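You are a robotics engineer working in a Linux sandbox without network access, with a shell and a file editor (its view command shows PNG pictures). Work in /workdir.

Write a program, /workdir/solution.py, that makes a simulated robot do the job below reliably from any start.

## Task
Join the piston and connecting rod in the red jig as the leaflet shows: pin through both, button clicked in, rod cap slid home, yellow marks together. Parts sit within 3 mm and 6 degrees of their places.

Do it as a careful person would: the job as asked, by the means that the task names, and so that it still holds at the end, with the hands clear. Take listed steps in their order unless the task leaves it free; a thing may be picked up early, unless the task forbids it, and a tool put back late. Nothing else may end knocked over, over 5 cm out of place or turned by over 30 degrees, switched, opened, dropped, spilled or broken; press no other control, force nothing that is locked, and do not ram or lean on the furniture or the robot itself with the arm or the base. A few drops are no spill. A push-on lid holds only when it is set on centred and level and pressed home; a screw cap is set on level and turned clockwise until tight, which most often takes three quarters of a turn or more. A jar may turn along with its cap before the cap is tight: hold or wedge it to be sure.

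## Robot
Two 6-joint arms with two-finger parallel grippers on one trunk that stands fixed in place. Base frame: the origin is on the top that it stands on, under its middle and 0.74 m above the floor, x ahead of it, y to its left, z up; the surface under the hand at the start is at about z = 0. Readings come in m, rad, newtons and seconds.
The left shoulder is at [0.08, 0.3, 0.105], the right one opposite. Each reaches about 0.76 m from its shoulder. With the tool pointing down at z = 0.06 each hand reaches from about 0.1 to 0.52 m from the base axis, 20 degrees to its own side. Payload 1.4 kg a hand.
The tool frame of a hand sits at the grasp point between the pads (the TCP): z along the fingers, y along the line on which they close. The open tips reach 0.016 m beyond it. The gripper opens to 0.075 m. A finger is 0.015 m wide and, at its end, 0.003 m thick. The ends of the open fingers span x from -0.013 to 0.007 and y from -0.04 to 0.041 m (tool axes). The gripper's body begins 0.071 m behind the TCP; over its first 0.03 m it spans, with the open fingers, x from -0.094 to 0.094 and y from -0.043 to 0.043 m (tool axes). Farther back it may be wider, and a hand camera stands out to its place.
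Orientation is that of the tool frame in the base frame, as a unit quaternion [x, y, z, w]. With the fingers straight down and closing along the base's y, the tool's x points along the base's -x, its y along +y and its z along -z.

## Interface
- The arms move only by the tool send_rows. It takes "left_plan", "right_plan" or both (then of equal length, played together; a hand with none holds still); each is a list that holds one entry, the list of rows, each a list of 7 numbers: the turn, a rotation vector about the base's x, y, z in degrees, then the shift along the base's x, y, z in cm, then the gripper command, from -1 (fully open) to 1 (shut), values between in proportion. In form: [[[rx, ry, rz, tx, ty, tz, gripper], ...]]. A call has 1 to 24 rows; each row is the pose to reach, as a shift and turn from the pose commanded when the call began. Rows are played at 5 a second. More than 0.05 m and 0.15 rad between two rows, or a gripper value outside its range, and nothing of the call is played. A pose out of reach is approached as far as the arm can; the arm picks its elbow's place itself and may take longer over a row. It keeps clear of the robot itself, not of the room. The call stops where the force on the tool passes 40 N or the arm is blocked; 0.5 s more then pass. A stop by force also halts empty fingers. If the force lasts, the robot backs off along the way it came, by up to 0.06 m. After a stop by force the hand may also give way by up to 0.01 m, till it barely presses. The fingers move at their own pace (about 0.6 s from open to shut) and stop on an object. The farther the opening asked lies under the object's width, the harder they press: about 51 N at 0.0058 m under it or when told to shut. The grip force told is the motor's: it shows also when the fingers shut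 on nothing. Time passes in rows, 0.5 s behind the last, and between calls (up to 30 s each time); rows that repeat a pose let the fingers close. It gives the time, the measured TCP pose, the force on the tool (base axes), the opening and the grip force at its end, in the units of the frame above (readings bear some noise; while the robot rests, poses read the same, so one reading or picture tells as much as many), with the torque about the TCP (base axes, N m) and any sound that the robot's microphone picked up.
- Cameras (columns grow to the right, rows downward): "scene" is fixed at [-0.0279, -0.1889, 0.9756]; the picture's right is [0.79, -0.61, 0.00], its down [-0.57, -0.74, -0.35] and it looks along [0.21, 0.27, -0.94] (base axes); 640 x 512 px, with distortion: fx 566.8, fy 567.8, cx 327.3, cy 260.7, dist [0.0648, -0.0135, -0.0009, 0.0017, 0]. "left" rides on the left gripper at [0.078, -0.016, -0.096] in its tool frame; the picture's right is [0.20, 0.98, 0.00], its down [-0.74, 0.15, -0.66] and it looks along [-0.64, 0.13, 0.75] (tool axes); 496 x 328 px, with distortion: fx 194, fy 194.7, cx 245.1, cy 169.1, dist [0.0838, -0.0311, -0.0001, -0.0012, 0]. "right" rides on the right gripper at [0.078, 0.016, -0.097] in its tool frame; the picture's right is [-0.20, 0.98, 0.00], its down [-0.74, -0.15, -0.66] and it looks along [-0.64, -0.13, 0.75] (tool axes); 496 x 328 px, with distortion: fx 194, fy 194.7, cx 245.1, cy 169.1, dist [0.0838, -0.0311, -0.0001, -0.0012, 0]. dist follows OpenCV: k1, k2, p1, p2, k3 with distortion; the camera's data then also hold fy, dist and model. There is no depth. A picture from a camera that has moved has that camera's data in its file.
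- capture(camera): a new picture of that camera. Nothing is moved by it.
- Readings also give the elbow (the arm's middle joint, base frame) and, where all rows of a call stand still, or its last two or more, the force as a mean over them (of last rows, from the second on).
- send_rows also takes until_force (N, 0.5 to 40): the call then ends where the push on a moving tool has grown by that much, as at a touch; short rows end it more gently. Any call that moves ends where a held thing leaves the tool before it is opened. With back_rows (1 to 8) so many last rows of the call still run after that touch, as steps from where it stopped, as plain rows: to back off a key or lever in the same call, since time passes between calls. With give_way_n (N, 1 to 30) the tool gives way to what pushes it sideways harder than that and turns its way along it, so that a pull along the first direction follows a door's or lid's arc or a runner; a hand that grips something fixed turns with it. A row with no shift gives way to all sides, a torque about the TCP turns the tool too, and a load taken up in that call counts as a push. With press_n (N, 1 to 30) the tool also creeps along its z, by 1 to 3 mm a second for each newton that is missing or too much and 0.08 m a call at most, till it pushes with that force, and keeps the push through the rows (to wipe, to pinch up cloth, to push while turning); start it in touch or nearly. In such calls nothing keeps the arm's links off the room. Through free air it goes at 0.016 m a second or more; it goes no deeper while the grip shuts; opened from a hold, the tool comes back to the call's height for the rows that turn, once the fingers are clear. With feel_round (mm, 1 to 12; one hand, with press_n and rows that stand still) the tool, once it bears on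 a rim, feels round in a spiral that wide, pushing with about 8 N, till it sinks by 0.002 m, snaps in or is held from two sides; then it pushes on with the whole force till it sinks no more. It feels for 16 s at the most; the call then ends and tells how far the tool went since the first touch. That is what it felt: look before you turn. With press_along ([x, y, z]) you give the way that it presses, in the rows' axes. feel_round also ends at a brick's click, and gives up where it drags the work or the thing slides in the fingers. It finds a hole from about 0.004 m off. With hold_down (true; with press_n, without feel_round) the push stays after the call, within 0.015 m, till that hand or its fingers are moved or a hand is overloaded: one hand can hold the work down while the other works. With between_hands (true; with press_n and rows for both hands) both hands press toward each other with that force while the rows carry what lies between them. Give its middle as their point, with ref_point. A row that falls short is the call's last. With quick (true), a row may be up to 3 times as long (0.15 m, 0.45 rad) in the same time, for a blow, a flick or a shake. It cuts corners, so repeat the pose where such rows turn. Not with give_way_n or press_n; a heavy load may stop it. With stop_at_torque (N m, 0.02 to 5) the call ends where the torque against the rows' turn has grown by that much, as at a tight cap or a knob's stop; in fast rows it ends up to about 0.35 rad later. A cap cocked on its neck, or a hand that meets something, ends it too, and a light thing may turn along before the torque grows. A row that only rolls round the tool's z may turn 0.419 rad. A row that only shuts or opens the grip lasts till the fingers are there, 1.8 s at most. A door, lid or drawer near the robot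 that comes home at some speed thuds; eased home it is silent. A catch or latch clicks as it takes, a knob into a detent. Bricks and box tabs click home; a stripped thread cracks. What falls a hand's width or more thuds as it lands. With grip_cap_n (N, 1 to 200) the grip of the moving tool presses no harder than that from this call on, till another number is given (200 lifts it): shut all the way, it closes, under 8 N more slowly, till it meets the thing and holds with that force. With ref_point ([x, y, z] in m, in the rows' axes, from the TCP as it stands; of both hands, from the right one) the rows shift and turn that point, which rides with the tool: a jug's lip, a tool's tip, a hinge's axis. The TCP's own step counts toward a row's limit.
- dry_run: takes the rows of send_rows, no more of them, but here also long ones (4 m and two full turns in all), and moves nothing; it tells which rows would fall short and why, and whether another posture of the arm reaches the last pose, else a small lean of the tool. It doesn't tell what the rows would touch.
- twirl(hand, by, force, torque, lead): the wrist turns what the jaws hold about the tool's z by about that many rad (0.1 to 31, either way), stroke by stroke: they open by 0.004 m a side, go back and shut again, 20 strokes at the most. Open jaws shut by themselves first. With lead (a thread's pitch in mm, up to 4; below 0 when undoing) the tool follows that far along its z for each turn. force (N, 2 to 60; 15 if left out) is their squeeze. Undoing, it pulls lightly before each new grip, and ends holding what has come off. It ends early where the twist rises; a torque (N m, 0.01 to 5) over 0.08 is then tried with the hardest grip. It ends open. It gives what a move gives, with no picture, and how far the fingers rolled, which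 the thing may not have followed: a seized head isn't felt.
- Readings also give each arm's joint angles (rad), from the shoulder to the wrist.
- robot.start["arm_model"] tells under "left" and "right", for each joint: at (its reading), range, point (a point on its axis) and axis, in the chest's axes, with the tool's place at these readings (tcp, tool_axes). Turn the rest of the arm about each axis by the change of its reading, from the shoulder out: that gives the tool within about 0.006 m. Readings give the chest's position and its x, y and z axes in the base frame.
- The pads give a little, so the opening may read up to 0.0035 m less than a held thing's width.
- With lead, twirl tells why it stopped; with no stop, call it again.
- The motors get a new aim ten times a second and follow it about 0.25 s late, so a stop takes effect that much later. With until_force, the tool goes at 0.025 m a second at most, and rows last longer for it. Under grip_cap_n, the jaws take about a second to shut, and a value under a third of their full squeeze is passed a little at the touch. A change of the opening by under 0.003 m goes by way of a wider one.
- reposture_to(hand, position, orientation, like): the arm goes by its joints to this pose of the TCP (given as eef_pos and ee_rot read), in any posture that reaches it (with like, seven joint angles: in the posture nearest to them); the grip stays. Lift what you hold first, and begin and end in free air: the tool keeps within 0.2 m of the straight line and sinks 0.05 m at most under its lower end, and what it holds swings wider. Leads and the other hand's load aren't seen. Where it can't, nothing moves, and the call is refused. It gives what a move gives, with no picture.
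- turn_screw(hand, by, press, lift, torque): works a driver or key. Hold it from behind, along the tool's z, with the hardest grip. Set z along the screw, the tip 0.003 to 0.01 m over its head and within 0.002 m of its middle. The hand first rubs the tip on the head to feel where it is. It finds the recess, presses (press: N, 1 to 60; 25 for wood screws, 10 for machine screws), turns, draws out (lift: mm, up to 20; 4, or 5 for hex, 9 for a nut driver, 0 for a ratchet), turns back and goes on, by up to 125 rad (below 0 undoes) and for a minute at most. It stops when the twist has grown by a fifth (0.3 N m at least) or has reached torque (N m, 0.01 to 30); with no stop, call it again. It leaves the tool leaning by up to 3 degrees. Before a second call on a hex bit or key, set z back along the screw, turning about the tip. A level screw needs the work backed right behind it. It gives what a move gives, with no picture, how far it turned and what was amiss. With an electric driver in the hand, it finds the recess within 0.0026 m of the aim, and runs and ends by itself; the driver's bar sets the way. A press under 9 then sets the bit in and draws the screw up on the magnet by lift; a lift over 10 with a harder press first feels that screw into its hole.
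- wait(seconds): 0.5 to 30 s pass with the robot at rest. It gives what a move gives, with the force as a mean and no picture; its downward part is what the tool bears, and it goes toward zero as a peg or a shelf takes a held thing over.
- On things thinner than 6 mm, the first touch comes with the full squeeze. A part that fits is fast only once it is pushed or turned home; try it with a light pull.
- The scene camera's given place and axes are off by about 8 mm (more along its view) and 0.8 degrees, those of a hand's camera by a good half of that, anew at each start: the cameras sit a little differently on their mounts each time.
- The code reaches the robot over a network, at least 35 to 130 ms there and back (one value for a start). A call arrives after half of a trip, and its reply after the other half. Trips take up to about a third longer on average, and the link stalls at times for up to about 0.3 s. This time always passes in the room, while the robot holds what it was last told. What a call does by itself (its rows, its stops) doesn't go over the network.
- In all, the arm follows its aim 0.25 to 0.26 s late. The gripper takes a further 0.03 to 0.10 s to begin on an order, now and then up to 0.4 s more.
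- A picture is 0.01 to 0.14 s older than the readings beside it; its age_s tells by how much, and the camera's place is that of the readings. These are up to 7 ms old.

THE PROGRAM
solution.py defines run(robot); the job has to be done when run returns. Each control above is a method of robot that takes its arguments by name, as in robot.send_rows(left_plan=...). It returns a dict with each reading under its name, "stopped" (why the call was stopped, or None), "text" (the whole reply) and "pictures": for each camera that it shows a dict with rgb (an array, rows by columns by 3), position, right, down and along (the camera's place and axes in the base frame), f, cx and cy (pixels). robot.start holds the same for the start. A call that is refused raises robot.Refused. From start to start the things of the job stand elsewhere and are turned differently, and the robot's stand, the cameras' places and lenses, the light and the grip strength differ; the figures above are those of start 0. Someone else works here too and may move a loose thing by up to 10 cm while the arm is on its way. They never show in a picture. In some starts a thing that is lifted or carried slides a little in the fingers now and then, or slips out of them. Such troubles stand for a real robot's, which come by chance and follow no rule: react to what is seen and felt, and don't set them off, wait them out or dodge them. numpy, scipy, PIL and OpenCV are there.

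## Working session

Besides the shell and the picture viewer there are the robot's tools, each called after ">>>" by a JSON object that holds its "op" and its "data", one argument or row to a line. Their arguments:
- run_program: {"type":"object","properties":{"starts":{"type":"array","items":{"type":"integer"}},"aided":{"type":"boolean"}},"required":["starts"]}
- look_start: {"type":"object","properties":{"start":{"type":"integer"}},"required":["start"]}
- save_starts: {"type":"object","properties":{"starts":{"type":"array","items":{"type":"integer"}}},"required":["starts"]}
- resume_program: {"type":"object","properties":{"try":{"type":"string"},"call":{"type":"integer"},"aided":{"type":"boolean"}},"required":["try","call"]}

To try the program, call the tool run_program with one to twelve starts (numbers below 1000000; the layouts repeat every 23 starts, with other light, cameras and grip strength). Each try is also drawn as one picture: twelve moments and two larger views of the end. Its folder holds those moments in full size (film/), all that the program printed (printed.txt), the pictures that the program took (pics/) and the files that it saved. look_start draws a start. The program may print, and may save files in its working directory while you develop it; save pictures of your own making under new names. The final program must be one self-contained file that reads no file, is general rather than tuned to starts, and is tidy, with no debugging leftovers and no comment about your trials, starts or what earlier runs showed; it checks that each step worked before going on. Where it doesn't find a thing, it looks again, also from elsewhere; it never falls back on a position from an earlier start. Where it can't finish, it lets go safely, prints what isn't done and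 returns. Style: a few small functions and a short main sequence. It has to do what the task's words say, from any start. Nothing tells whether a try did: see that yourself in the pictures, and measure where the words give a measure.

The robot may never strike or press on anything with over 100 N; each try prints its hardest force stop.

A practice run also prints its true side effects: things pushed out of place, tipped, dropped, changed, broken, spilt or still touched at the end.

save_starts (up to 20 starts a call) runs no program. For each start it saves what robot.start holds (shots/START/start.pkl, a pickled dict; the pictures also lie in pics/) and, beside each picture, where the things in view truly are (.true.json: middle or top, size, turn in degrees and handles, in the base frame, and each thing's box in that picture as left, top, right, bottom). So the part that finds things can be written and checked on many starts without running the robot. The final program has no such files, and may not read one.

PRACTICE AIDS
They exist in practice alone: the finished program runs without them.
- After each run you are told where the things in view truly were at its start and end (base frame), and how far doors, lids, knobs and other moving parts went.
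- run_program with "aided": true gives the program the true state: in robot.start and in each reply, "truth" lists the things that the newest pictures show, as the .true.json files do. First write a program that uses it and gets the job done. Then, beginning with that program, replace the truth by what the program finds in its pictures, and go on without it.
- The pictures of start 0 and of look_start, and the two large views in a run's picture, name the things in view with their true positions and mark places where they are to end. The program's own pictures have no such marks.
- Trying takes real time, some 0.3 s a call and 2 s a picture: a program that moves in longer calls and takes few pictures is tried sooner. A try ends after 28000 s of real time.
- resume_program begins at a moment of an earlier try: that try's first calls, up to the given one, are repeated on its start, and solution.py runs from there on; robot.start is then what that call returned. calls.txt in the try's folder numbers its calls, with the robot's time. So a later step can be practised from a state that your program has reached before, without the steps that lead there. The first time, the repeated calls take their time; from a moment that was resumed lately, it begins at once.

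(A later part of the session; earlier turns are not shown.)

```bash
cd /workdir/dev; cat p7_cell.py p6_arm.py
```

```text
# ---------------------------------------------------------------- the work cell: what is where, and what is in the way

DOWN = pose(turn=np.diag([-1, 1, -1.0]))


class Cell:
    def __init__(self, robot):
        self.robot, self.belief, self.sounds = robot, Belief(), []
        self.arms = [Arm(robot, name, self.belief, self.sounds) for name in ("left", "right")]
        self.known, self.seen, self.views, self.bench = [], set(), [], {}
        T = View(robot.start["pictures"]["scene"]).T
        self.belief.put("scene camera", T, spread((6, 6, 14), 0.7, T))

    def other(self, arm):
        return self.arms[arm is self.arms[0]]

    @staticmethod
    def busy(arm):
        return np.abs(arm.q - arm.rest).max() > 0.1

    def holder(self, name):
        return next((arm for arm in self.arms if arm.held == name), None)

    def model(self, name):
        """The pose of a thing in the base frame, as a function of the belief."""
        arm = self.holder(name)
        tool = arm.model(arm.q) if arm else lambda mean: FLAT
        return lambda mean: tool(mean) @ mean[name]

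    def where(self, name):
        return self.model(name)(self.belief.mean)

    def forget(self, name):
        if name in self.known:
            self.known.remove(name)
            self.seen.discard(name)

    def bodies(self, without=()):
        """Shapes and poses of the things that are known, and of what stands behind the jig."""
        bodies = [(KINDS[name].shape, self.where(name)) for name in self.known if name not in without]
        return bodies + [(FIXTURES, FLAT)] + [(BACKDROP, self.where("jig")) for _ in {"jig"} & set(self.known)]

    # ---- seeing

    def look(self, arm=None):
        """Takes a picture with a hand's camera or the scene camera and corrects the belief by it."""
        camera = arm.name if arm else "scene"
        view = View(self.robot.capture(camera=camera)["pictures"][camera])
        view.arm, view.fits, view.finds = arm, {}, {}
        if arm:
            arm.q = joints_for(arm.side, view.T @ inv(arm.mount))
            arm.age_drift()
            view.open[int(view.centre[1] + 0.28 * view.focal[1]):] = 0
        tool = arm.model(arm.q) if arm else lambda mean: FLAT
        view.eye = lambda mean: tool(mean) @ mean[f"{camera} camera"]
        self.frame(view)
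        for other in self.arms:
            balls = arm_balls(other.side, other.true(other.q), hand_balls(other.side, other.width))
            view.cover(balls[:10] if other is arm else balls)
        samples = self.bench[camera] = self.bench.get(camera, [])[-9:] + [view.bench_colours()]
        view.balance(np.median(np.vstack(samples + [view.rgb[view.size[1] // 4, ::50]]), axis=0))
        if arm and arm.finger_fits < 4 and arm.width > 0.074:
            self.fit_fingers(view, tool)
        for name in list(self.known):
            self.track(view, name)
        self.views = self.views[-15:] + [view]
        return view

    def frame(self, view):
        """Gives a view the pose and the screens that are believed now."""
        view.T = view.eye(self.belief.mean)
        view.fingers = [(fingers_shape(round(view.arm.width / MM), True), view.arm.tool())] if view.arm else []
        view.screens = self.bodies() + view.fingers

    def measure(self, view, shape, model, blur, doubt=0, tries=3):
        """Fits a shape where the belief puts it; gives the fit and the call that takes it in."""
        eye = view.T
        guess, slopes = self.belief.linearise(lambda mean: eye @ inv(view.eye(mean)) @ model(mean))
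        blur = spread(blur, blur) + swing(eye[:3, 3], guess, 0, 0.05)
        fit = locate(view, shape, guess, slopes @ self.belief.cov @ slopes.T + blur + doubt, tries)

        def accept():
            self.belief.update(slopes, fit.weight, fit.pull, blur)
            self.frame(view)
        return fit, accept

    def fit_fingers(self, view, tool):
        view.screens.pop()
        fit, accept = self.measure(view, fingers_shape(75, False), tool, 0.4)
        view.fits["fingers"] = fit
        if fit.score > 0.55:
            view.arm.finger_fits += 1
            accept()
        self.frame(view)

    def shifts(self, name):
        """How a thing may have shifted unseen, ever more widely, with the number of fits that it is worth."""
        T = self.belief.mean[name]
        if not self.holder(name):
            return [(resting_doubt(name, T, 4, 5), 3)] * (name in PARTS)
        slip = swing(PAD, T, (4, 0.4, 4), (1.5, 7, 1.5)) + spread(0, (0, 0, 6 * (name == "cap")), T)
        return [(slip, 3), (4 * slip, 10)]

    def track(self, view, name):
        """Corrects the belief by how a known thing looks in a view, allowing for a part having shifted."""
        kind, T, arm = KINDS[name], self.where(name), self.holder(name)
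        line = Outline(view, kind.shape, T, 100)
        least = 0.2 if name in self.seen else 0.45
        if len(line.index) < max(15, least * line.whole) or kind.shape.radius * view.scale(T[:3, 3]) < 9:
            return
        fit, accept = self.measure(view, kind.shape, self.model(name), kind.blur)
        frame, shifted = np.kron(np.eye(2), arm.tool()[:3, :3] if arm else np.eye(3)), 0
        for shift, tries in self.shifts(name):
            if fit.score < kind.sure + 0.15 or fit.surprise > 12:
                wider = self.measure(view, kind.shape, self.model(name), kind.blur, frame @ shift @ frame.T, tries)
                if wider[0].score > max(fit.score + 0.08 * (fit.surprise < 12) - 0.02, kind.sure + 0.05):
                    (fit, accept), shifted = wider, shift
        self.belief.loosen(name, shifted)
        view.fits[name] = fit
        if self.sees(view, name):
            self.seen.add(name)
            accept()

    def adopt(self, view, name, T, doubt):
        """Takes a thing to be about at T if the view bears it out."""
        self.belief.put(name, T, doubt)
        self.known.append(name)
        self.track(view, name)
        if not self.sees(view, name):
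            self.forget(name)
        return name in self.known

    @staticmethod
    def sees(view, name):
        fit = view.fits.get(name)
        return bool(fit) and fit.score - 0.005 * fit.surprise * (name in PARTS) > min(KINDS[name].sure, 0.38)

    # ---- keeping clear

    def floor(self):
        """The height under which something unknown may stand."""
        return 0.04 if "piston" in self.known else 0.07

    def clearance(self, balls, without=()):
        """The free distance around each of a stack of balls, up to 4 cm."""
        return distance(self.bodies(without), balls[..., :3], balls[..., 3] + 0.04) - balls[..., 3]

    def room(self, arm, q, width=None, without=(), floor=0.0):
        """The least free distance around an arm and what it holds, for each of a stack of postures."""
        in_hand = hand_balls(arm.side, arm.width if width is None else width)
        if width is None and arm.held:
            in_hand = np.vstack([in_hand, place_balls(self.belief.mean[arm.held], part_balls(arm.held))])
        balls = arm_balls(arm.side, arm.true(q), in_hand)
        trunk, balls = balls[..., :8, :], balls[..., 4:, :]
        berth = place_balls(links(arm.side, arm.true(q))[6], BERTH_BALLS)
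        room = np.minimum(balls[..., 2] - balls[..., 3] - floor, self.clearance(balls, (arm.held, *without)))
        other = self.other(arm)
        other = arm_balls(other.side, other.rest, hand_balls(other.side, 0.075)[::3]) + (0, 0, 0, 0.022)
        return np.minimum.reduce([room.min(axis=-1), apart(balls[..., 16:, :], trunk), apart(berth, trunk), apart(balls, other)])

    def way(self, arm, goal, lowness):
        """Postures that lead an arm to a goal, well clear of everything and, as far as asked, low."""
        def cost(vias):
            ends = [np.broadcast_to(q, (len(vias), 1, 6)) for q in (arm.q, goal)]
            corners = np.concatenate([ends[0], vias, ends[1]], axis=1)
            lengths = np.linalg.norm(np.diff(corners, axis=1) * (1, 1, 1, 0.5, 0.5, 0.3), axis=2)
            path = np.linspace(corners[:, :-1], corners[:, 1:], 12, axis=2)
            room = self.room(arm, path, floor=0.025 if arm.held else self.floor())
            burden = 8000 * np.maximum(0.03 - room, 0) ** 2 + 80 * (slack(path) < 0.02)
            burden += lowness * links(arm.side, path)[6][..., 2, 3] ** 2
            return (lengths * (1 + burden.mean(axis=2))).sum(axis=1), lengths.sum(axis=1)

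        def better(vias):
            vias = np.clip(np.where(np.isnan(vias), best, vias), LEAST + 0.1, MOST - 0.1)
            return min([*zip(cost(vias)[0], vias), (least, best)], key=lambda row: row[0])

        best = np.linspace(arm.q, goal, 4)[1:3]
        (least,), (length,) = cost(best[None])
        if least < 1.15 * length + 0.05:
            return [goal]
        lifts, tools = itertools.product((-0.03, 0, 0.03, 0.06), repeat=2), links(arm.side, best)[6]
        least, best = better(joints_for(arm.side, np.array([[*map(raised, tools, heights)] for heights in lifts])))
        for width in (0.5, 0.4, 0.3, 0.2, 0.15, 0.1, 0.06, 0.04):
            noise = DICE.normal(size=(24, 1, 6)) + DICE.normal(size=(24, 2, 6))
            least, best = better(best + width * noise * (0.7, 0.5, 0.5, 0.6, 0.4, 0.4))
        return [*best, goal]

    def travel(self, arm, goal):
        """Takes an arm to a posture; a part is carried low where there is room for that."""
        for lowness in np.array([100, 10, 0]) * bool(arm.held):
            corners = np.array([arm.q, *self.way(arm, goal, lowness)])
            room = self.room(arm, np.linspace(corners[:-1], corners[1:], 25, axis=1).reshape(-1, 6))
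            if room.min() > min(room[0], room[-1], 0.008) - 0.004:
                return arm.sweep(corners[1:])
        raise Setback(f"no clear way for the {arm.name} arm")

    def use(self, arm):
        """Parks the other arm."""
        if self.busy(self.other(arm)):
            self.travel(self.other(arm), self.other(arm).rest)
        return arm

    def choose_rests(self):
        """Picks for each arm a folded posture well away from the jig."""
        for arm in self.arms:
            postures = np.array([(turn, *FOLDED[1:]) for turn in np.linspace(-1.6, 1.6, 17)])
            tools = links(arm.side, postures)[6][:, :3, 3]
            away = np.minimum(np.linalg.norm((tools - carry(self.where("jig"), (0.07, 0, 0)))[:, :2], axis=1), 0.42)
            room = np.minimum(self.room(arm, postures), 0.04)
            arm.rest = postures[np.argmax(away + 12 * room - 0.03 * np.abs(postures[:, 0]))]

    def look_at(self, point, distance, arms=None, slant=0):
        """Brings a hand's camera to a fresh viewpoint of a point, slanted by about so many degrees, and looks."""
        options = []
        for arm, farther in itertools.product(arms or [arm for arm in self.arms if not arm.held], (0, 0.035, 0.08)):
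            bearing = np.arctan2(point[1] - 0.3 * arm.side, point[0] - 0.06)
            leans = np.array(list(itertools.product((0, 12, 24, 36, 50), (-25, 0, 25), range(-90, 91, 30)))) * DEG
            tools = turns(2, bearing) @ turns(1, -leans[:, 0]) @ turns(0, leans[:, 1]) @ DOWN @ turns(2, leans[:, 2])
            cameras = tools @ self.belief.mean[f"{arm.name} camera"]
            sights = cameras[:, :3, :3] @ unit((0, -0.42, 1))
            eyes = point - (distance + farther) * sights
            tools[:, :3, 3] = eyes - cameras[:, :3, 3]
            postures = arm.readings(tools)
            fit = slack(postures) > 0.1
            fit[fit] = self.room(arm, postures[fit], floor=self.floor()) > 0.02
            stale = sum(np.exp(-np.sum((eyes - view.T[:3, 3]) ** 2, axis=1) / 0.07 ** 2) for view in self.views[-8:])
            costs = 3 * np.abs(np.cos(slant * DEG) + sights[:, 2]) + stale + 8 * farther
            costs += 0.2 * np.linalg.norm(postures - arm.q, axis=1)
            for shape, T in self.bodies(PARTS):
                costs += 2 * shape.hides(carry(inv(T), point + 0.01 * Z), carry(inv(T), eyes))
            costs += 0.4 * self.busy(self.other(arm))
            options += [(costs[k], arm, postures[k]) for k in np.flatnonzero(fit)]
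        for _, arm, q in sorted(options, key=lambda option: option[0])[:3]:
            with contextlib.suppress(Setback):
                self.travel(self.use(arm), q)
                return self.look(arm)
        return None

    def close_up(self, name, T, slant=0):
        shape = KINDS[name].shape
        return self.look_at(carry(T, shape.middle), 0.17 + 0.5 * shape.radius, slant=slant)

    def inspect(self, name, slant=0):
        """Looks at a known thing from a fresh viewpoint; tells whether it is seen where it is believed."""
        view = self.close_up(name, self.where(name), slant)
        return bool(view) and self.sees(view, name)


def apart(balls, others):
    a, b = balls.astype(np.float32), np.swapaxes(others, -1, -2).astype(np.float32)
    squares = (a[..., :3] ** 2).sum(axis=-1)[..., None] + (b[..., :3, :] ** 2).sum(axis=-2)[..., None, :]
    return (np.sqrt(np.abs(squares - 2 * a[..., :3] @ b[..., :3, :])) - a[..., 3:] - b[..., 3:, :]).min(axis=(-1, -2))


# ---------------------------------------------------------------- one arm

class Setback(Exception):
    """A move or a step did not work out."""


STIFFNESS = np.array([80, 80, 80, 10, 10, 10.0])
FRICTION = np.array([7, 18, 20, 21, 16, 14]) * 1e-3
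SUBSETS = np.array(list(itertools.product((0, 1), repeat=6)))[1:, None]

# How the true joints differ from their readings, as mean and doubt: a fixed offset, a sag under the hand's
# weight and some play for each, then the lean of the arm's foot.
FAULTS = np.array([(0, 0.017)] * 6 + [(0, 0), (0.025, 0.02), (0, 0.025), (0.12, 0.04), (0.11, 0.04), (0.05, 0.05)]
                  + [(-0.002, 0.002)] * 6 + [(0, 0.005)] * 2)
DRIFT = spread(1.2, 0.3)
FOLDED = np.array([0, -0.62, 1.78, 1.35, np.pi / 2, 0])


def reading(reply, name):
    return pose(reply[f"{name}_eef_pos"], Rotation.from_quat(reply[f"{name}_ee_rot"]).as_matrix())


def eased(count):
    return (1 - np.cos(np.linspace(0, np.pi, count + 1)[1:, None])) / 2


class Arm:
    """Drives the soft joints of one arm: each is aimed past its goal by as much as friction holds it back."""

    def __init__(self, robot, name, belief, sounds):
        self.robot, self.belief, self.sounds = robot, belief, sounds
        self.name, self.side = name, 1 if name == "left" else -1
        self.opening, self.held, self.hold, self.weight = 0.075, None, None, 0.0
        self.finger_fits, self.tried = 0, []
        self.read(robot.start)
        self.mount = inv(links(self.side, self.q)[6]) @ View(robot.start["pictures"][name]).T
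        self.aim, self.seen_at, self.heading = self.q.copy(), self.q.copy(), np.zeros(6)
        self.friction, self.bias, self.rest = FRICTION.copy(), np.zeros(6), FOLDED
        belief.put(name, FAULTS[:, 0], np.diag(FAULTS[:, 1] ** 2))
        belief.put(f"{name} drift", np.zeros(6), DRIFT)
        belief.put(f"{name} camera", self.mount, spread((3, 3, 7), 0.4, self.mount))

    def read(self, reply):
        """Takes the joints' readings, sharpened by the tool's pose, which is told in finer steps."""
        q, scale = np.array(reply[f"{self.name}_joint angles"])[JOINTS], np.array([6, 6, 6, 1, 1, 1])
        slopes = jacobian(self.side, q) * scale[:, None]
        miss = gap(links(self.side, q)[6], reading(reply, self.name)) * scale
        self.q = q + np.linalg.solve(slopes.T @ slopes + np.eye(6), slopes.T @ miss)
        self.width = reply[f"{self.name}_gripper_width"]
        self.sounds += re.findall("snap|pop", str(reply.get("heard")))

    def kinship(self, q):
        """How much of the error that is left over at the last look still holds at q."""
        return np.exp(-np.sum((q - self.seen_at) ** 2) / (2 * 0.35 ** 2))

    def model(self, q):
        """The true pose of the tool at readings q, as a function of the belief."""
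        slopes, kinship = jacobian(self.side, q), self.kinship(q)
        reach = -(slopes[:3] + np.cross(slopes[3:].T, -0.1 * links(self.side, q)[6][:3, 2]).T)[2]
        foot, terms = pose((0.06, 0.3 * self.side, 0)), np.array([np.ones(6), reach, self.heading])

        def tool(mean):
            faults = mean[self.name]
            T = links(self.side, q + (faults[:18].reshape(3, 6) * terms).sum(axis=0))[6]
            return moved(foot @ pose(turn=(*faults[18:], 0)) @ inv(foot) @ T, kinship * mean[f"{self.name} drift"])
        return tool

    def tool(self, q=None):
        return self.model(self.q if q is None else q)(self.belief.mean)

    def age_drift(self):
        name, kinship = f"{self.name} drift", self.kinship(self.q)
        slopes = kinship * np.eye(len(self.belief.cov))[self.belief.slots[name]]
        self.belief.put(name, kinship * self.belief.mean[name], (1 - kinship ** 2) * DRIFT + 0.01 * DRIFT, slopes)
        self.seen_at = self.q.copy()

    def true(self, q):
        return q + self.belief.mean[self.name][:6]

    def readings(self, tools):
        """Roughly the readings for a stack of true tool poses."""
        return joints_for(self.side, tools) - self.belief.mean[self.name][:6]

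    def joints(self, T):
        """The readings at which the tool truly has pose T."""
        q = joints_for(self.side, T)
        for _ in range(2):
            if np.isnan(q).any():
                raise Setback("out of reach")
            q = joints_for(self.side, T @ inv(self.tool(q)) @ links(self.side, q)[6])
        if not (slack(q) > 0.03):
            raise Setback("out of reach")
        return q

    def send(self, aims):
        """Plays the aims as rows, with more rows between them where they lie too far apart."""
        tools = [links(self.side, self.aim)[6]]
        for start, end in zip([self.aim, *aims], np.clip(aims, LEAST + 0.04, MOST - 0.04)):
            step = gap(tools[-1], links(self.side, end)[6])
            count = 1 + int(max(np.linalg.norm(step[:3]) / 0.04, np.linalg.norm(step[3:]) / 0.125))
            tools += list(links(self.side, np.linspace(start, end, count + 1)[1:])[6])
        self.aim = end
        for k in range(0, len(tools) - 1, 24):
            steps = [gap(tools[k], T) for T in tools[k + 1:k + 25]]
            rows = [[*(step[3:] / DEG), *(100 * step[:3]), float(np.clip(1 - self.opening / 0.0375, -1, 1))] for step in steps]
            reply = self.robot.send_rows(**{f"{self.name}_plan": [rows]})
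            self.read(reply)
            if reply["stopped"] or any("out of reach" in key for key in reply):
                self.rest_aim()
                raise Setback(f"the {self.name} arm was held up: {reply['stopped'] or 'out of reach'}")

    def rest_aim(self):
        """After a stop it is open what the motors aim at, so they are told anew to stay where they are."""
        self.aim = self.q.copy()
        T = links(self.side, self.q)[6]
        with contextlib.suppress(self.robot.Refused):
            self.read(self.robot.reposture_to(hand=self.name, position=T[:3, 3].tolist(), like=np.insert(self.q, 2, 0).tolist(),
                                              orientation=Rotation.from_matrix(T[:3, :3]).as_quat().tolist()))

    def load(self, q, force=0, point=None):
        """How far the aim must lie past q for the hand to carry its load and push with a force at a point."""
        slopes = lever(0 * Z if point is None else point - self.tool(q)[:3, 3]) @ jacobian(self.side, q)
        return slopes[:3].T @ (force + self.weight * Z) / STIFFNESS

    def follow(self, path, force=0, learn=False):
        """Moves along a path of readings; a slow move in free air teaches the joints' friction."""
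        start, last, aim, aims = self.q, self.q, self.q + self.bias, []
        for q in path:
            going = np.abs(q - last) > 0.0015
            self.heading = np.where(going, np.sign(q - last), self.heading)
            last = np.where(going, q, last)
            aim = np.where(going, q + self.bias + self.friction * self.heading, aim)
            aims.append(aim + self.load(q, force))
        self.send(aims + aims[-1:])
        if learn:
            short = np.where(last != start, last - self.q, 0).clip(-0.012, 0.012)
            self.bias = self.bias + 0.2 * short
            self.friction = np.clip(self.friction + 0.2 * short * self.heading, 0.5 * FRICTION, 2 * FRICTION)

    def sweep(self, postures):
        """Goes through postures on straight lines of the joints, easing into each."""
        path = [self.q]
        for q in postures:
            path += list(path[-1] + (q - path[-1]) * eased(3 + int(np.abs(q - path[-1]).max() / 0.085)))
        self.follow(path[1:])

    def glide(self, T, speed=0.04, force=None):
        """Goes to a pose on a straight line; a force, be it nil, is given for a move in touch with something."""
        start = self.tool()
        step = gap(start, T)
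        count = 3 + int(max(np.linalg.norm(step[:3]) / (0.2 * speed), np.linalg.norm(step[3:]) / 0.06))
        path = [self.joints(moved(start, step * share)) for share in eased(count)]
        self.follow(path, 0 if force is None else force, force is None)

    def settle(self, T, point, within=0.8 * MM, length=0.03, force=None):
        """Nudges as few joints as will do until the tool has pose T, judged at a point; turns count by a length."""
        for _ in range(4):
            weigh = np.diag([1, 1, 0.5, length, length, length]) @ lever(point - self.tool()[:3, 3])
            miss, slopes = weigh @ gap(self.tool(), T), weigh @ jacobian(self.side, self.q) * SUBSETS
            if np.linalg.norm(miss) < within:
                return
            steps = np.linalg.pinv(slopes) @ miss
            left = np.einsum("ijk,ik->ij", slopes, steps) - miss
            best = np.argmin((left ** 2).sum(axis=1) + 0.0025 ** 2 * (slopes ** 2).sum(axis=(1, 2)))
            self.follow(self.q + steps[best] * eased(4), 0 if force is None else force, force is None)

    def press(self, force, point):
        """Bears on what the hand touches at a point with a growing force, and eases off again."""
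        push = self.load(self.q, force, point)
        push = push + self.friction * np.tanh(push / self.friction)
        self.send(self.q + self.bias + push * np.r_[np.linspace(0.2, 1, 7), 1, 1, 1][:, None])
        self.send(np.linspace(self.aim, self.q + self.bias, 4)[1:])

    def grip(self, opening):
        """Opens or shuts the fingers with the arm at ease."""
        self.opening, self.weight = opening, 0.0
        self.send([self.q + self.bias] * 5)


def slack(q):
    """How far the joints are from their ends."""
    return np.nan_to_num(np.minimum(q - LEAST, MOST - q).min(axis=-1), nan=-1)
```

```bash
cd /workdir/dev; cat p9y_hand.py p9z_job.py
```

```text
# ---------------------------------------------------------------- moving parts

def over(arm, T):
    """The pose at which a hand hovers over T, a little lower where it does not reach so high."""
    for hover in (raised(T, share * HOVER) for share in (1, 0.85, 0.7, 0.4)):
        with contextlib.suppress(Setback):
            arm.joints(hover)
            return hover
    return T


def rise(arm):
    arm.glide(over(arm, arm.tool()), 0.05)


def take(cell, name, hold):
    """Brings the fingers round a part and shuts them."""
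    arm, twin = cell.use(hold.arm), inv(cell.where(name)) @ hold.pose
    cell.belief.derive(name, lambda mean: mean[name] @ twin, np.zeros((6, 6)))
    arm.opening = 0.075
    arm.tried.append(arm.readings(hold.pose @ hold.grip))
    cell.travel(arm, arm.joints(over(arm, cell.where(name) @ hold.grip)))
    if not cell.sees(cell.look(arm), name):
        verify(cell, name)
        raise Setback(f"the {name} is not under the hand")
    arm.opening, T = hold.opening, cell.where(name) @ hold.grip
    arm.glide(raised(T, 0.035))
    arm.glide(T, 0.03)
    arm.settle(T, carry(T, PAD), 1.3 * MM)
    arm.grip(0)
    if not -4.5 * MM < arm.width - hold.width < 2 * MM:
        arm.grip(hold.opening)
        raise Setback(f"the fingers missed the {name}")
    tool, pads = arm.model(arm.q), pose(PAD)

    def in_hand(mean):
        slip = gap(pads, inv(tool(mean)) @ mean[name] @ hold.grip @ pads) * (1, 0, 1, 0, 1, 0)
        return moved(pads, slip) @ inv(hold.grip @ pads)
    cell.belief.derive(name, in_hand, swing(PAD, inv(hold.grip), (0.8, 0.4, 0.6), (1, 1.5, 1))
                       + spread(0, (0, 0, 4 * (name == "cap")), inv(hold.grip)))
    arm.held, arm.hold = name, hold


class Carrier:
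    """A hand that brings a part, or else its fingertips, to a goal. Offsets are in mm along the jig's axes."""

    def __init__(self, cell, hold, goal, feature=(0, 0, 0)):
        self.cell, self.arm, self.name, self.hold = cell, hold.arm, hold.arm.held, hold
        self.goal, self.twin, self.feature = goal, inv(goal()) @ hold.pose, np.array(feature) * MM

    def in_hand(self):
        return self.cell.belief.mean[self.name] if self.name else inv(self.hold.grip)

    def target(self, offset):
        return moved(self.goal() @ self.twin, self.cell.where("jig")[:3, :3] @ offset * MM)

    def tool(self, offset):
        return self.target(offset) @ inv(self.in_hand())

    def point(self):
        return carry(self.arm.tool() @ self.in_hand(), self.feature)

    def offset(self):
        return (self.point() - carry(self.target((0, 0, 0)), self.feature)) @ self.cell.where("jig")[:3, :3] / MM

    def look(self):
        """Tells whether the part is seen in the fingers."""
        return self.cell.sees(self.cell.look(self.arm), self.name)

    def arrive(self):
        """Lifts the part and carries it over the goal."""
        self.arm.weight = WEIGHTS[self.name]
        rise(self.arm)
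        seen = self.look()
        self.cell.travel(self.arm, self.arm.joints(over(self.arm, self.tool((0, 0, 0)))))
        return self.look() or seen

    def line_up(self, offset, within=0.8, length=0.03, force=None):
        """Goes to an offset, looks, and corrects."""
        self.go(offset, force)
        self.look()
        self.arm.settle(self.tool(offset), carry(self.target(offset), self.feature), within * MM, length, self.push(force))

    def push(self, force):
        return None if force is None else self.cell.where("jig")[:3, :3] @ force

    def go(self, offset, force=None):
        self.arm.glide(self.tool(offset), 0.025, self.push(force))
        return self.offset()

    def lower(self, above, depth, spots, within=0.8):
        """Pecks at spots round the goal until the part goes down to within a depth of it."""
        for k, (x, y) in enumerate(spots):
            self.line_up((x, y, above), within)
            if self.go((x, y, -3), (0, 0, 0))[2] < depth + 0.3 * k:
                return
        raise Setback(f"the {self.name} does not go down into its place")

    def press(self, force):
        self.arm.press(self.push(force), self.point())
        return self.offset()

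    def let_go(self, flat=None):
        """Opens the fingers and lifts the hand; the part is taken to lie flat at a height if one is given."""
        model = self.cell.model(self.name)
        self.cell.belief.derive(self.name, lambda mean: model(mean) if flat is None else laid(model(mean), flat),
                                spread((1, 1, 0.5), (0.7, 0.7, 1)))
        self.arm.held = None
        self.arm.grip(self.hold.opening)
        rise(self.arm)
        self.arm.opening = 0.075


def set_down(cell, hold):
    """Puts the part in a hand down on the bench, and looks how it came to rest."""
    hand = Carrier(cell, hold, lambda: hold.pose)
    hand.arrive()
    hand.go((0, 0, 6))
    hand.go((0, 0, -3), (0, 0, 0))
    hand.let_go()
    relocate(cell, hand.name)


def fetch(cell, name, goal, feature=(0, 0, 0)):
    """Brings a part over its goal, by way of the bench if no single grasp will do."""
    verify(cell, name)
    for _ in range(5):
        start, end, direct = plan(cell, name, goal())
        take(cell, name, start)
        if direct:
            hand = Carrier(cell, end, goal, feature)
            if not hand.arrive():
                raise Setback(f"the {name} does not sit in the fingers as it should")
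            return hand
        set_down(cell, end)
    raise Setback(f"the {name} cannot be brought into a good grasp")


def take_to_slide(cell, name, goal):
    """Grasps a part where it lies on the jig in a way that also suits the end of its slide."""
    holds = Holds(cell, name, np.array([cell.where(name), goal()]), SLIDING_GRASPS[name])
    holds.check((0, 1))
    costs = holds.costs.sum(axis=0)
    if not np.isfinite(costs.min()):
        raise Setback(f"no way to slide the {name}")
    take(cell, name, holds.hold(0, costs.argmin()))
    hand = Carrier(cell, holds.hold(1, costs.argmin()), goal)
    hand.look()
    return hand


def fingertips_on(cell, name, top, opening):
    """Sets the fingertips on a part that stands in the bore, so many mm above its middle."""
    def goal():
        return pose(cell.where(name)[:3, 3] + top * MM * Z)

    holds = Holds(cell, name, twins("button", goal()), [*grasps((0, 0, 5), Y, 0, range(-30, 31, 10))])
    holds.check(range(len(holds.poses)))
    if not np.isfinite(holds.costs.min()):
        raise Setback(f"no way to press on the {name}")
    hand = Carrier(cell, holds.hold(*np.unravel_index(holds.costs.argmin(), holds.costs.shape)), goal)
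    arm = cell.use(hand.arm)
    arm.tried.append(arm.readings(hand.tool((0, 0, 0))))
    cell.travel(arm, arm.joints(over(arm, hand.tool((0, 0, 0)))))
    hand.look()
    arm.opening = opening
    hand.line_up((0, 0, 9), 1.2)
    hand.go((0, 0, -3), (0, 0, 0))
    return hand


def free_hands(cell):
    """After a setback: lets go of what lies on something, puts back what is in the air, and lifts the hands."""
    for arm in cell.arms:
        name, hold = arm.held, arm.hold
        if name:
            arm.send([arm.aim] * 3)
        if name and arm.width < 0.4 * hold.width:
            print(f"To report: the {name} slipped from the fingers and was dropped.")
            cell.belief.derive(name, cell.model(name), spread(10, 10))
            arm.held, arm.weight = None, 0.0
            rise(arm)
            relocate(cell, name)
        elif name and arm.weight:
            set_down(cell, hold)
        elif name:
            Carrier(cell, hold, lambda: hold.pose).let_go()
        elif cell.room(arm, arm.q, floor=cell.floor()) < 0.015:
            rise(arm)
        arm.opening = 0.075


# ---------------------------------------------------------------- the job

# In mm: the height of the parts' middle plane on the jig, the seated piston's place along the jig,
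# the rod from its eye to its split face, and the seated button above the middle of the bore.
LEVEL, SEAT, ROD_LENGTH, BUTTON_SEAT = 51.0, -26.9, 139.1, 29.4
PECKS = ((0, 0), (0, 0), (1.5, 0), (-1.5, 0), (0, 1.5), (0, -1.5))


def on_jig(cell, x):
    return cell.where("jig") @ pose((x * MM, 0, LEVEL * MM))


def bore(cell, z=0):
    return pose(cell.where("piston")[:3, 3] + z * MM * Z, cell.where("jig")[:3, :3])


def along_rod(cell, x):
    return laid(cell.where("rod") @ pose((x * MM, 0, 0)), cell.where("rod")[2, 3])


def lies_at(cell, name, goal, shift, turn):
    """Whether a part is known to lie within so many mm and degrees of a goal, along and about its axes."""
    if name not in cell.known:
        return False
    T = inv(goal) @ cell.where(name)
    tilt = min(angle(twin[:3, 2], Z) for twin in twins(name, T)) if name in ("pin", "button") else rotvec(T[:3, :3]) / DEG
    return np.all(np.abs(T[:3, 3]) < np.array(shift) * MM) and np.all(np.abs(tilt) < turn)


def piston_seated(cell):
    return lies_at(cell, "piston", on_jig(cell, SEAT), (3, 2, 2.5), (2.5, 4, 4))


def rod_laid(cell):
    return lies_at(cell, "rod", on_jig(cell, 0), (45, 8, 2.5), (4, 2, 5))


def rod_home(cell):
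    return rod_laid(cell) and lies_at(cell, "rod", moved(bore(cell), cell.where("jig")[:3, 0] * -0.7 * MM), (2.7, 1.3, 2.5), 4)


def pin_entered(cell, proud=46):
    """Whether the pin stands in the bore, at most so many mm above its place."""
    return "piston" in cell.known and lies_at(cell, "pin", bore(cell), (4, 4, proud), 10)


def pin_home(cell):
    return pin_entered(cell, 4)


def button_entered(cell):
    return pin_home(cell) and lies_at(cell, "button", bore(cell, BUTTON_SEAT + 1), (2.2, 2.2, 3.5), 14)


def button_clicked(cell):
    """Whether the button was heard to snap in, and has not popped out since."""
    return cell.sounds[-1:] == ["snap"]


def cap_laid(cell):
    return rod_laid(cell) and lies_at(cell, "cap", along_rod(cell, ROD_LENGTH + 28), (35, 6, 2.5), (3.2, 7, 10))


def cap_home(cell):
    return rod_laid(cell) and lies_at(cell, "cap", along_rod(cell, ROD_LENGTH - 0.6), (1.6, 2, 2.5), (6, 6, 1.7))


def seat_piston(cell):
    hand = fetch(cell, "piston", lambda: on_jig(cell, SEAT))
    hand.line_up((0, 0, 32), 1.2)
    hand.lower(13, 1.8, ((0, 0), (-1, 0), (0, 1.2), (0, -1.2), (1.2, 0), (-2.2, 0)))
    hand.go((-4, 0, -2), (-1, 0, -2))
    hand.look()
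    hand.let_go(LEVEL * MM)
    verify(cell, "piston")
    cell.inspect("piston", 35)


def lay(cell, name, goal, feature):
    hand = fetch(cell, name, goal, feature)
    hand.lower(12, 2.2, ((0, 0), (0, 2), (0, -2), (0, 0)), 1)
    hand.let_go(LEVEL * MM)
    verify(cell, name)


def lay_rod(cell):
    lay(cell, "rod", lambda: on_jig(cell, 20), (130, 0, 0))


def slide_rod(cell):
    hand, drag = take_to_slide(cell, "rod", lambda: bore(cell)), np.array([-2.5, 0, 0])
    if hand.offset()[0] > 25:
        hand.line_up((33, 0, 0), 1, 0.06, drag)
    for _ in range(3):
        hand.line_up((12, 0, 0), 0.8, 0.06, drag * np.sign(hand.offset()[0] - 12))
        hand.go((-5, 0, 0), drag)
        hand.look()
        if hand.offset()[0] < 2 and abs(hand.offset()[1]) < 0.9:
            break
    if hand.offset()[0] > 15:
        hand.go((45, 0, 0), -drag)
    hand.let_go(LEVEL * MM)
    verify(cell, "rod")
    verify(cell, "piston")


def look_for_pin(cell):
    """Sees whether the pin stands out of the bore, or else shows its bright end in it."""
    cell.forget("pin")
    for slant in (20, 0, 0):
        view = cell.look_at(bore(cell, 28)[:3, 3], 0.17, slant=slant)
        if not view or not cell.sees(view, "piston"):
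            continue
        fit = max((locate(view, KINDS["pin"].shape, bore(cell, z), spread((1, 1, 4), 2)) for z in range(10, 46, 7)), key=merit_of)
        if fit.score > 0.55 and cell.adopt(view, "pin", fit.T, spread(1.5, 2)):
            return
        end, boss = (view.project(carry(bore(cell, z), level(arc(radius), 0) * MM))[None] for radius, z in ((6.7, 23), (13.5, 28)))
        if np.median(sample(view.colour, end)[..., 2]) > 0.55 * np.median(sample(view.colour, boss)[..., 2]):
            cell.belief.derive("pin", lambda mean: mean["piston"], spread(0.1, 0.1))
            cell.known.append("pin")
            return


def insert_pin(cell):
    hand = fetch(cell, "pin", lambda: bore(cell, 30), (0, 0, -24))
    hand.lower(28, 15, PECKS)
    if hand.offset()[2] > 2:
        hand.press((0, 0, -6))
    hand.let_go()
    look_for_pin(cell)


def push_pin(cell):
    hand = fingertips_on(cell, "pin", 24, 9 * MM)
    hand.go((0, 0, (bore(cell, -2)[2, 3] - cell.where("pin")[2, 3]) / MM), (0, 0, 0))
    hand.press((0, 0, -12))
    rise(hand.arm)
    hand.arm.opening = 0.075
    look_for_pin(cell)


def click(hand, forces):
    """Presses ever harder until the button is heard to snap in."""
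    for force in forces:
        if not button_clicked(hand.cell):
            hand.press((0, 0, -force))


def insert_button(cell):
    hand = fetch(cell, "button", lambda: bore(cell, BUTTON_SEAT + 0.6), (0, 0, -7.5))
    hand.lower(10, 3.5, PECKS)
    click(hand, [7])
    hand.let_go()
    verify(cell, "button")


def push_button(cell):
    hand = fingertips_on(cell, "button", 7.3, 0)
    click(hand, (8, 16, 28))
    rise(hand.arm)
    hand.arm.opening = 0.075
    verify(cell, "button")


def lay_cap(cell):
    lay(cell, "cap", lambda: along_rod(cell, ROD_LENGTH + 48), (0, 0, 0))


def slide_cap(cell):
    hand = take_to_slide(cell, "cap", lambda: along_rod(cell, ROD_LENGTH))
    if hand.offset()[0] > 27:
        hand.line_up((37, 0, 3), 0.7, force=(0, 0, 1))
        hand.go((35, 0, -1), (0, 0, -0.5))
        for side in (0, 1, -1, 1, -1):
            if hand.go((23, 4 * side, -1), (-1.5, 1.5 * side, -1))[0] < 28:
                break
    if hand.offset()[0] < 28:
        hand.go((-3, 0, 0), (-2, 0, 0))
        hand.press((-8, 0, -1))
        hand.press((-14, 0, -1))
        hand.look()
    else:
        hand.go((42, 0, 0), (1, 0, 0))
    hand.let_go(LEVEL * MM)
    verify(cell, "cap")


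def next_step(cell):
    """The step that the parts call for as they lie now, or None when the job is done."""
    if not (pin_home(cell) or button_clicked(cell)):
        rod_inside = "piston" in cell.known and lies_at(cell, "rod", bore(cell), (30, 20, 5), 10)
        if not (piston_seated(cell) or rod_inside):
            return seat_piston
        if not (rod_laid(cell) or rod_inside):
            return lay_rod
        if not (rod_home(cell) or pin_entered(cell, 32)):
            return slide_rod
        return push_pin if pin_entered(cell) else insert_pin
    if not button_clicked(cell):
        return push_button if button_entered(cell) else insert_button
    if not cap_home(cell):
        return slide_cap if cap_laid(cell) else lay_cap
    return None


def attempt(cell, step):
    """Does a step; after a setback, frees the hands for the next."""
    for action in (step, free_hands, free_hands, free_hands):
        try:
            return action(cell)
        except (Setback, cell.robot.Refused) as trouble:
            print(f"Setback: {trouble}.")


def find_parts(cell):
    overlook(cell)
    for name in ("rod", "piston", "cap", "button", "pin"):
        with contextlib.suppress(Setback):
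            find(cell, name)


def assemble(cell):
    tries = collections.Counter()
    while (step := next_step(cell)) and tries[step] < 9:
        tries[step] += 1
        attempt(cell, step)
        if next_step(cell) is not step:
            for arm in cell.arms:
                arm.tried = []


def retire(cell):
    for arm in cell.arms:
        cell.use(arm)


def run(robot):
    cell = Cell(robot)
    attempt(cell, survey)
    if "jig" in cell.known:
        attempt(cell, find_parts)
        assemble(cell)
        attempt(cell, retire)
    for text, done in (("piston in the cradle", piston_seated), ("pin through piston and rod", pin_home),
                       ("button clicked in", button_clicked), ("cap slid home", cap_home)):
        print(f"{text}: {'done' if 'jig' in cell.known and done(cell) else 'NOT done'}")
```

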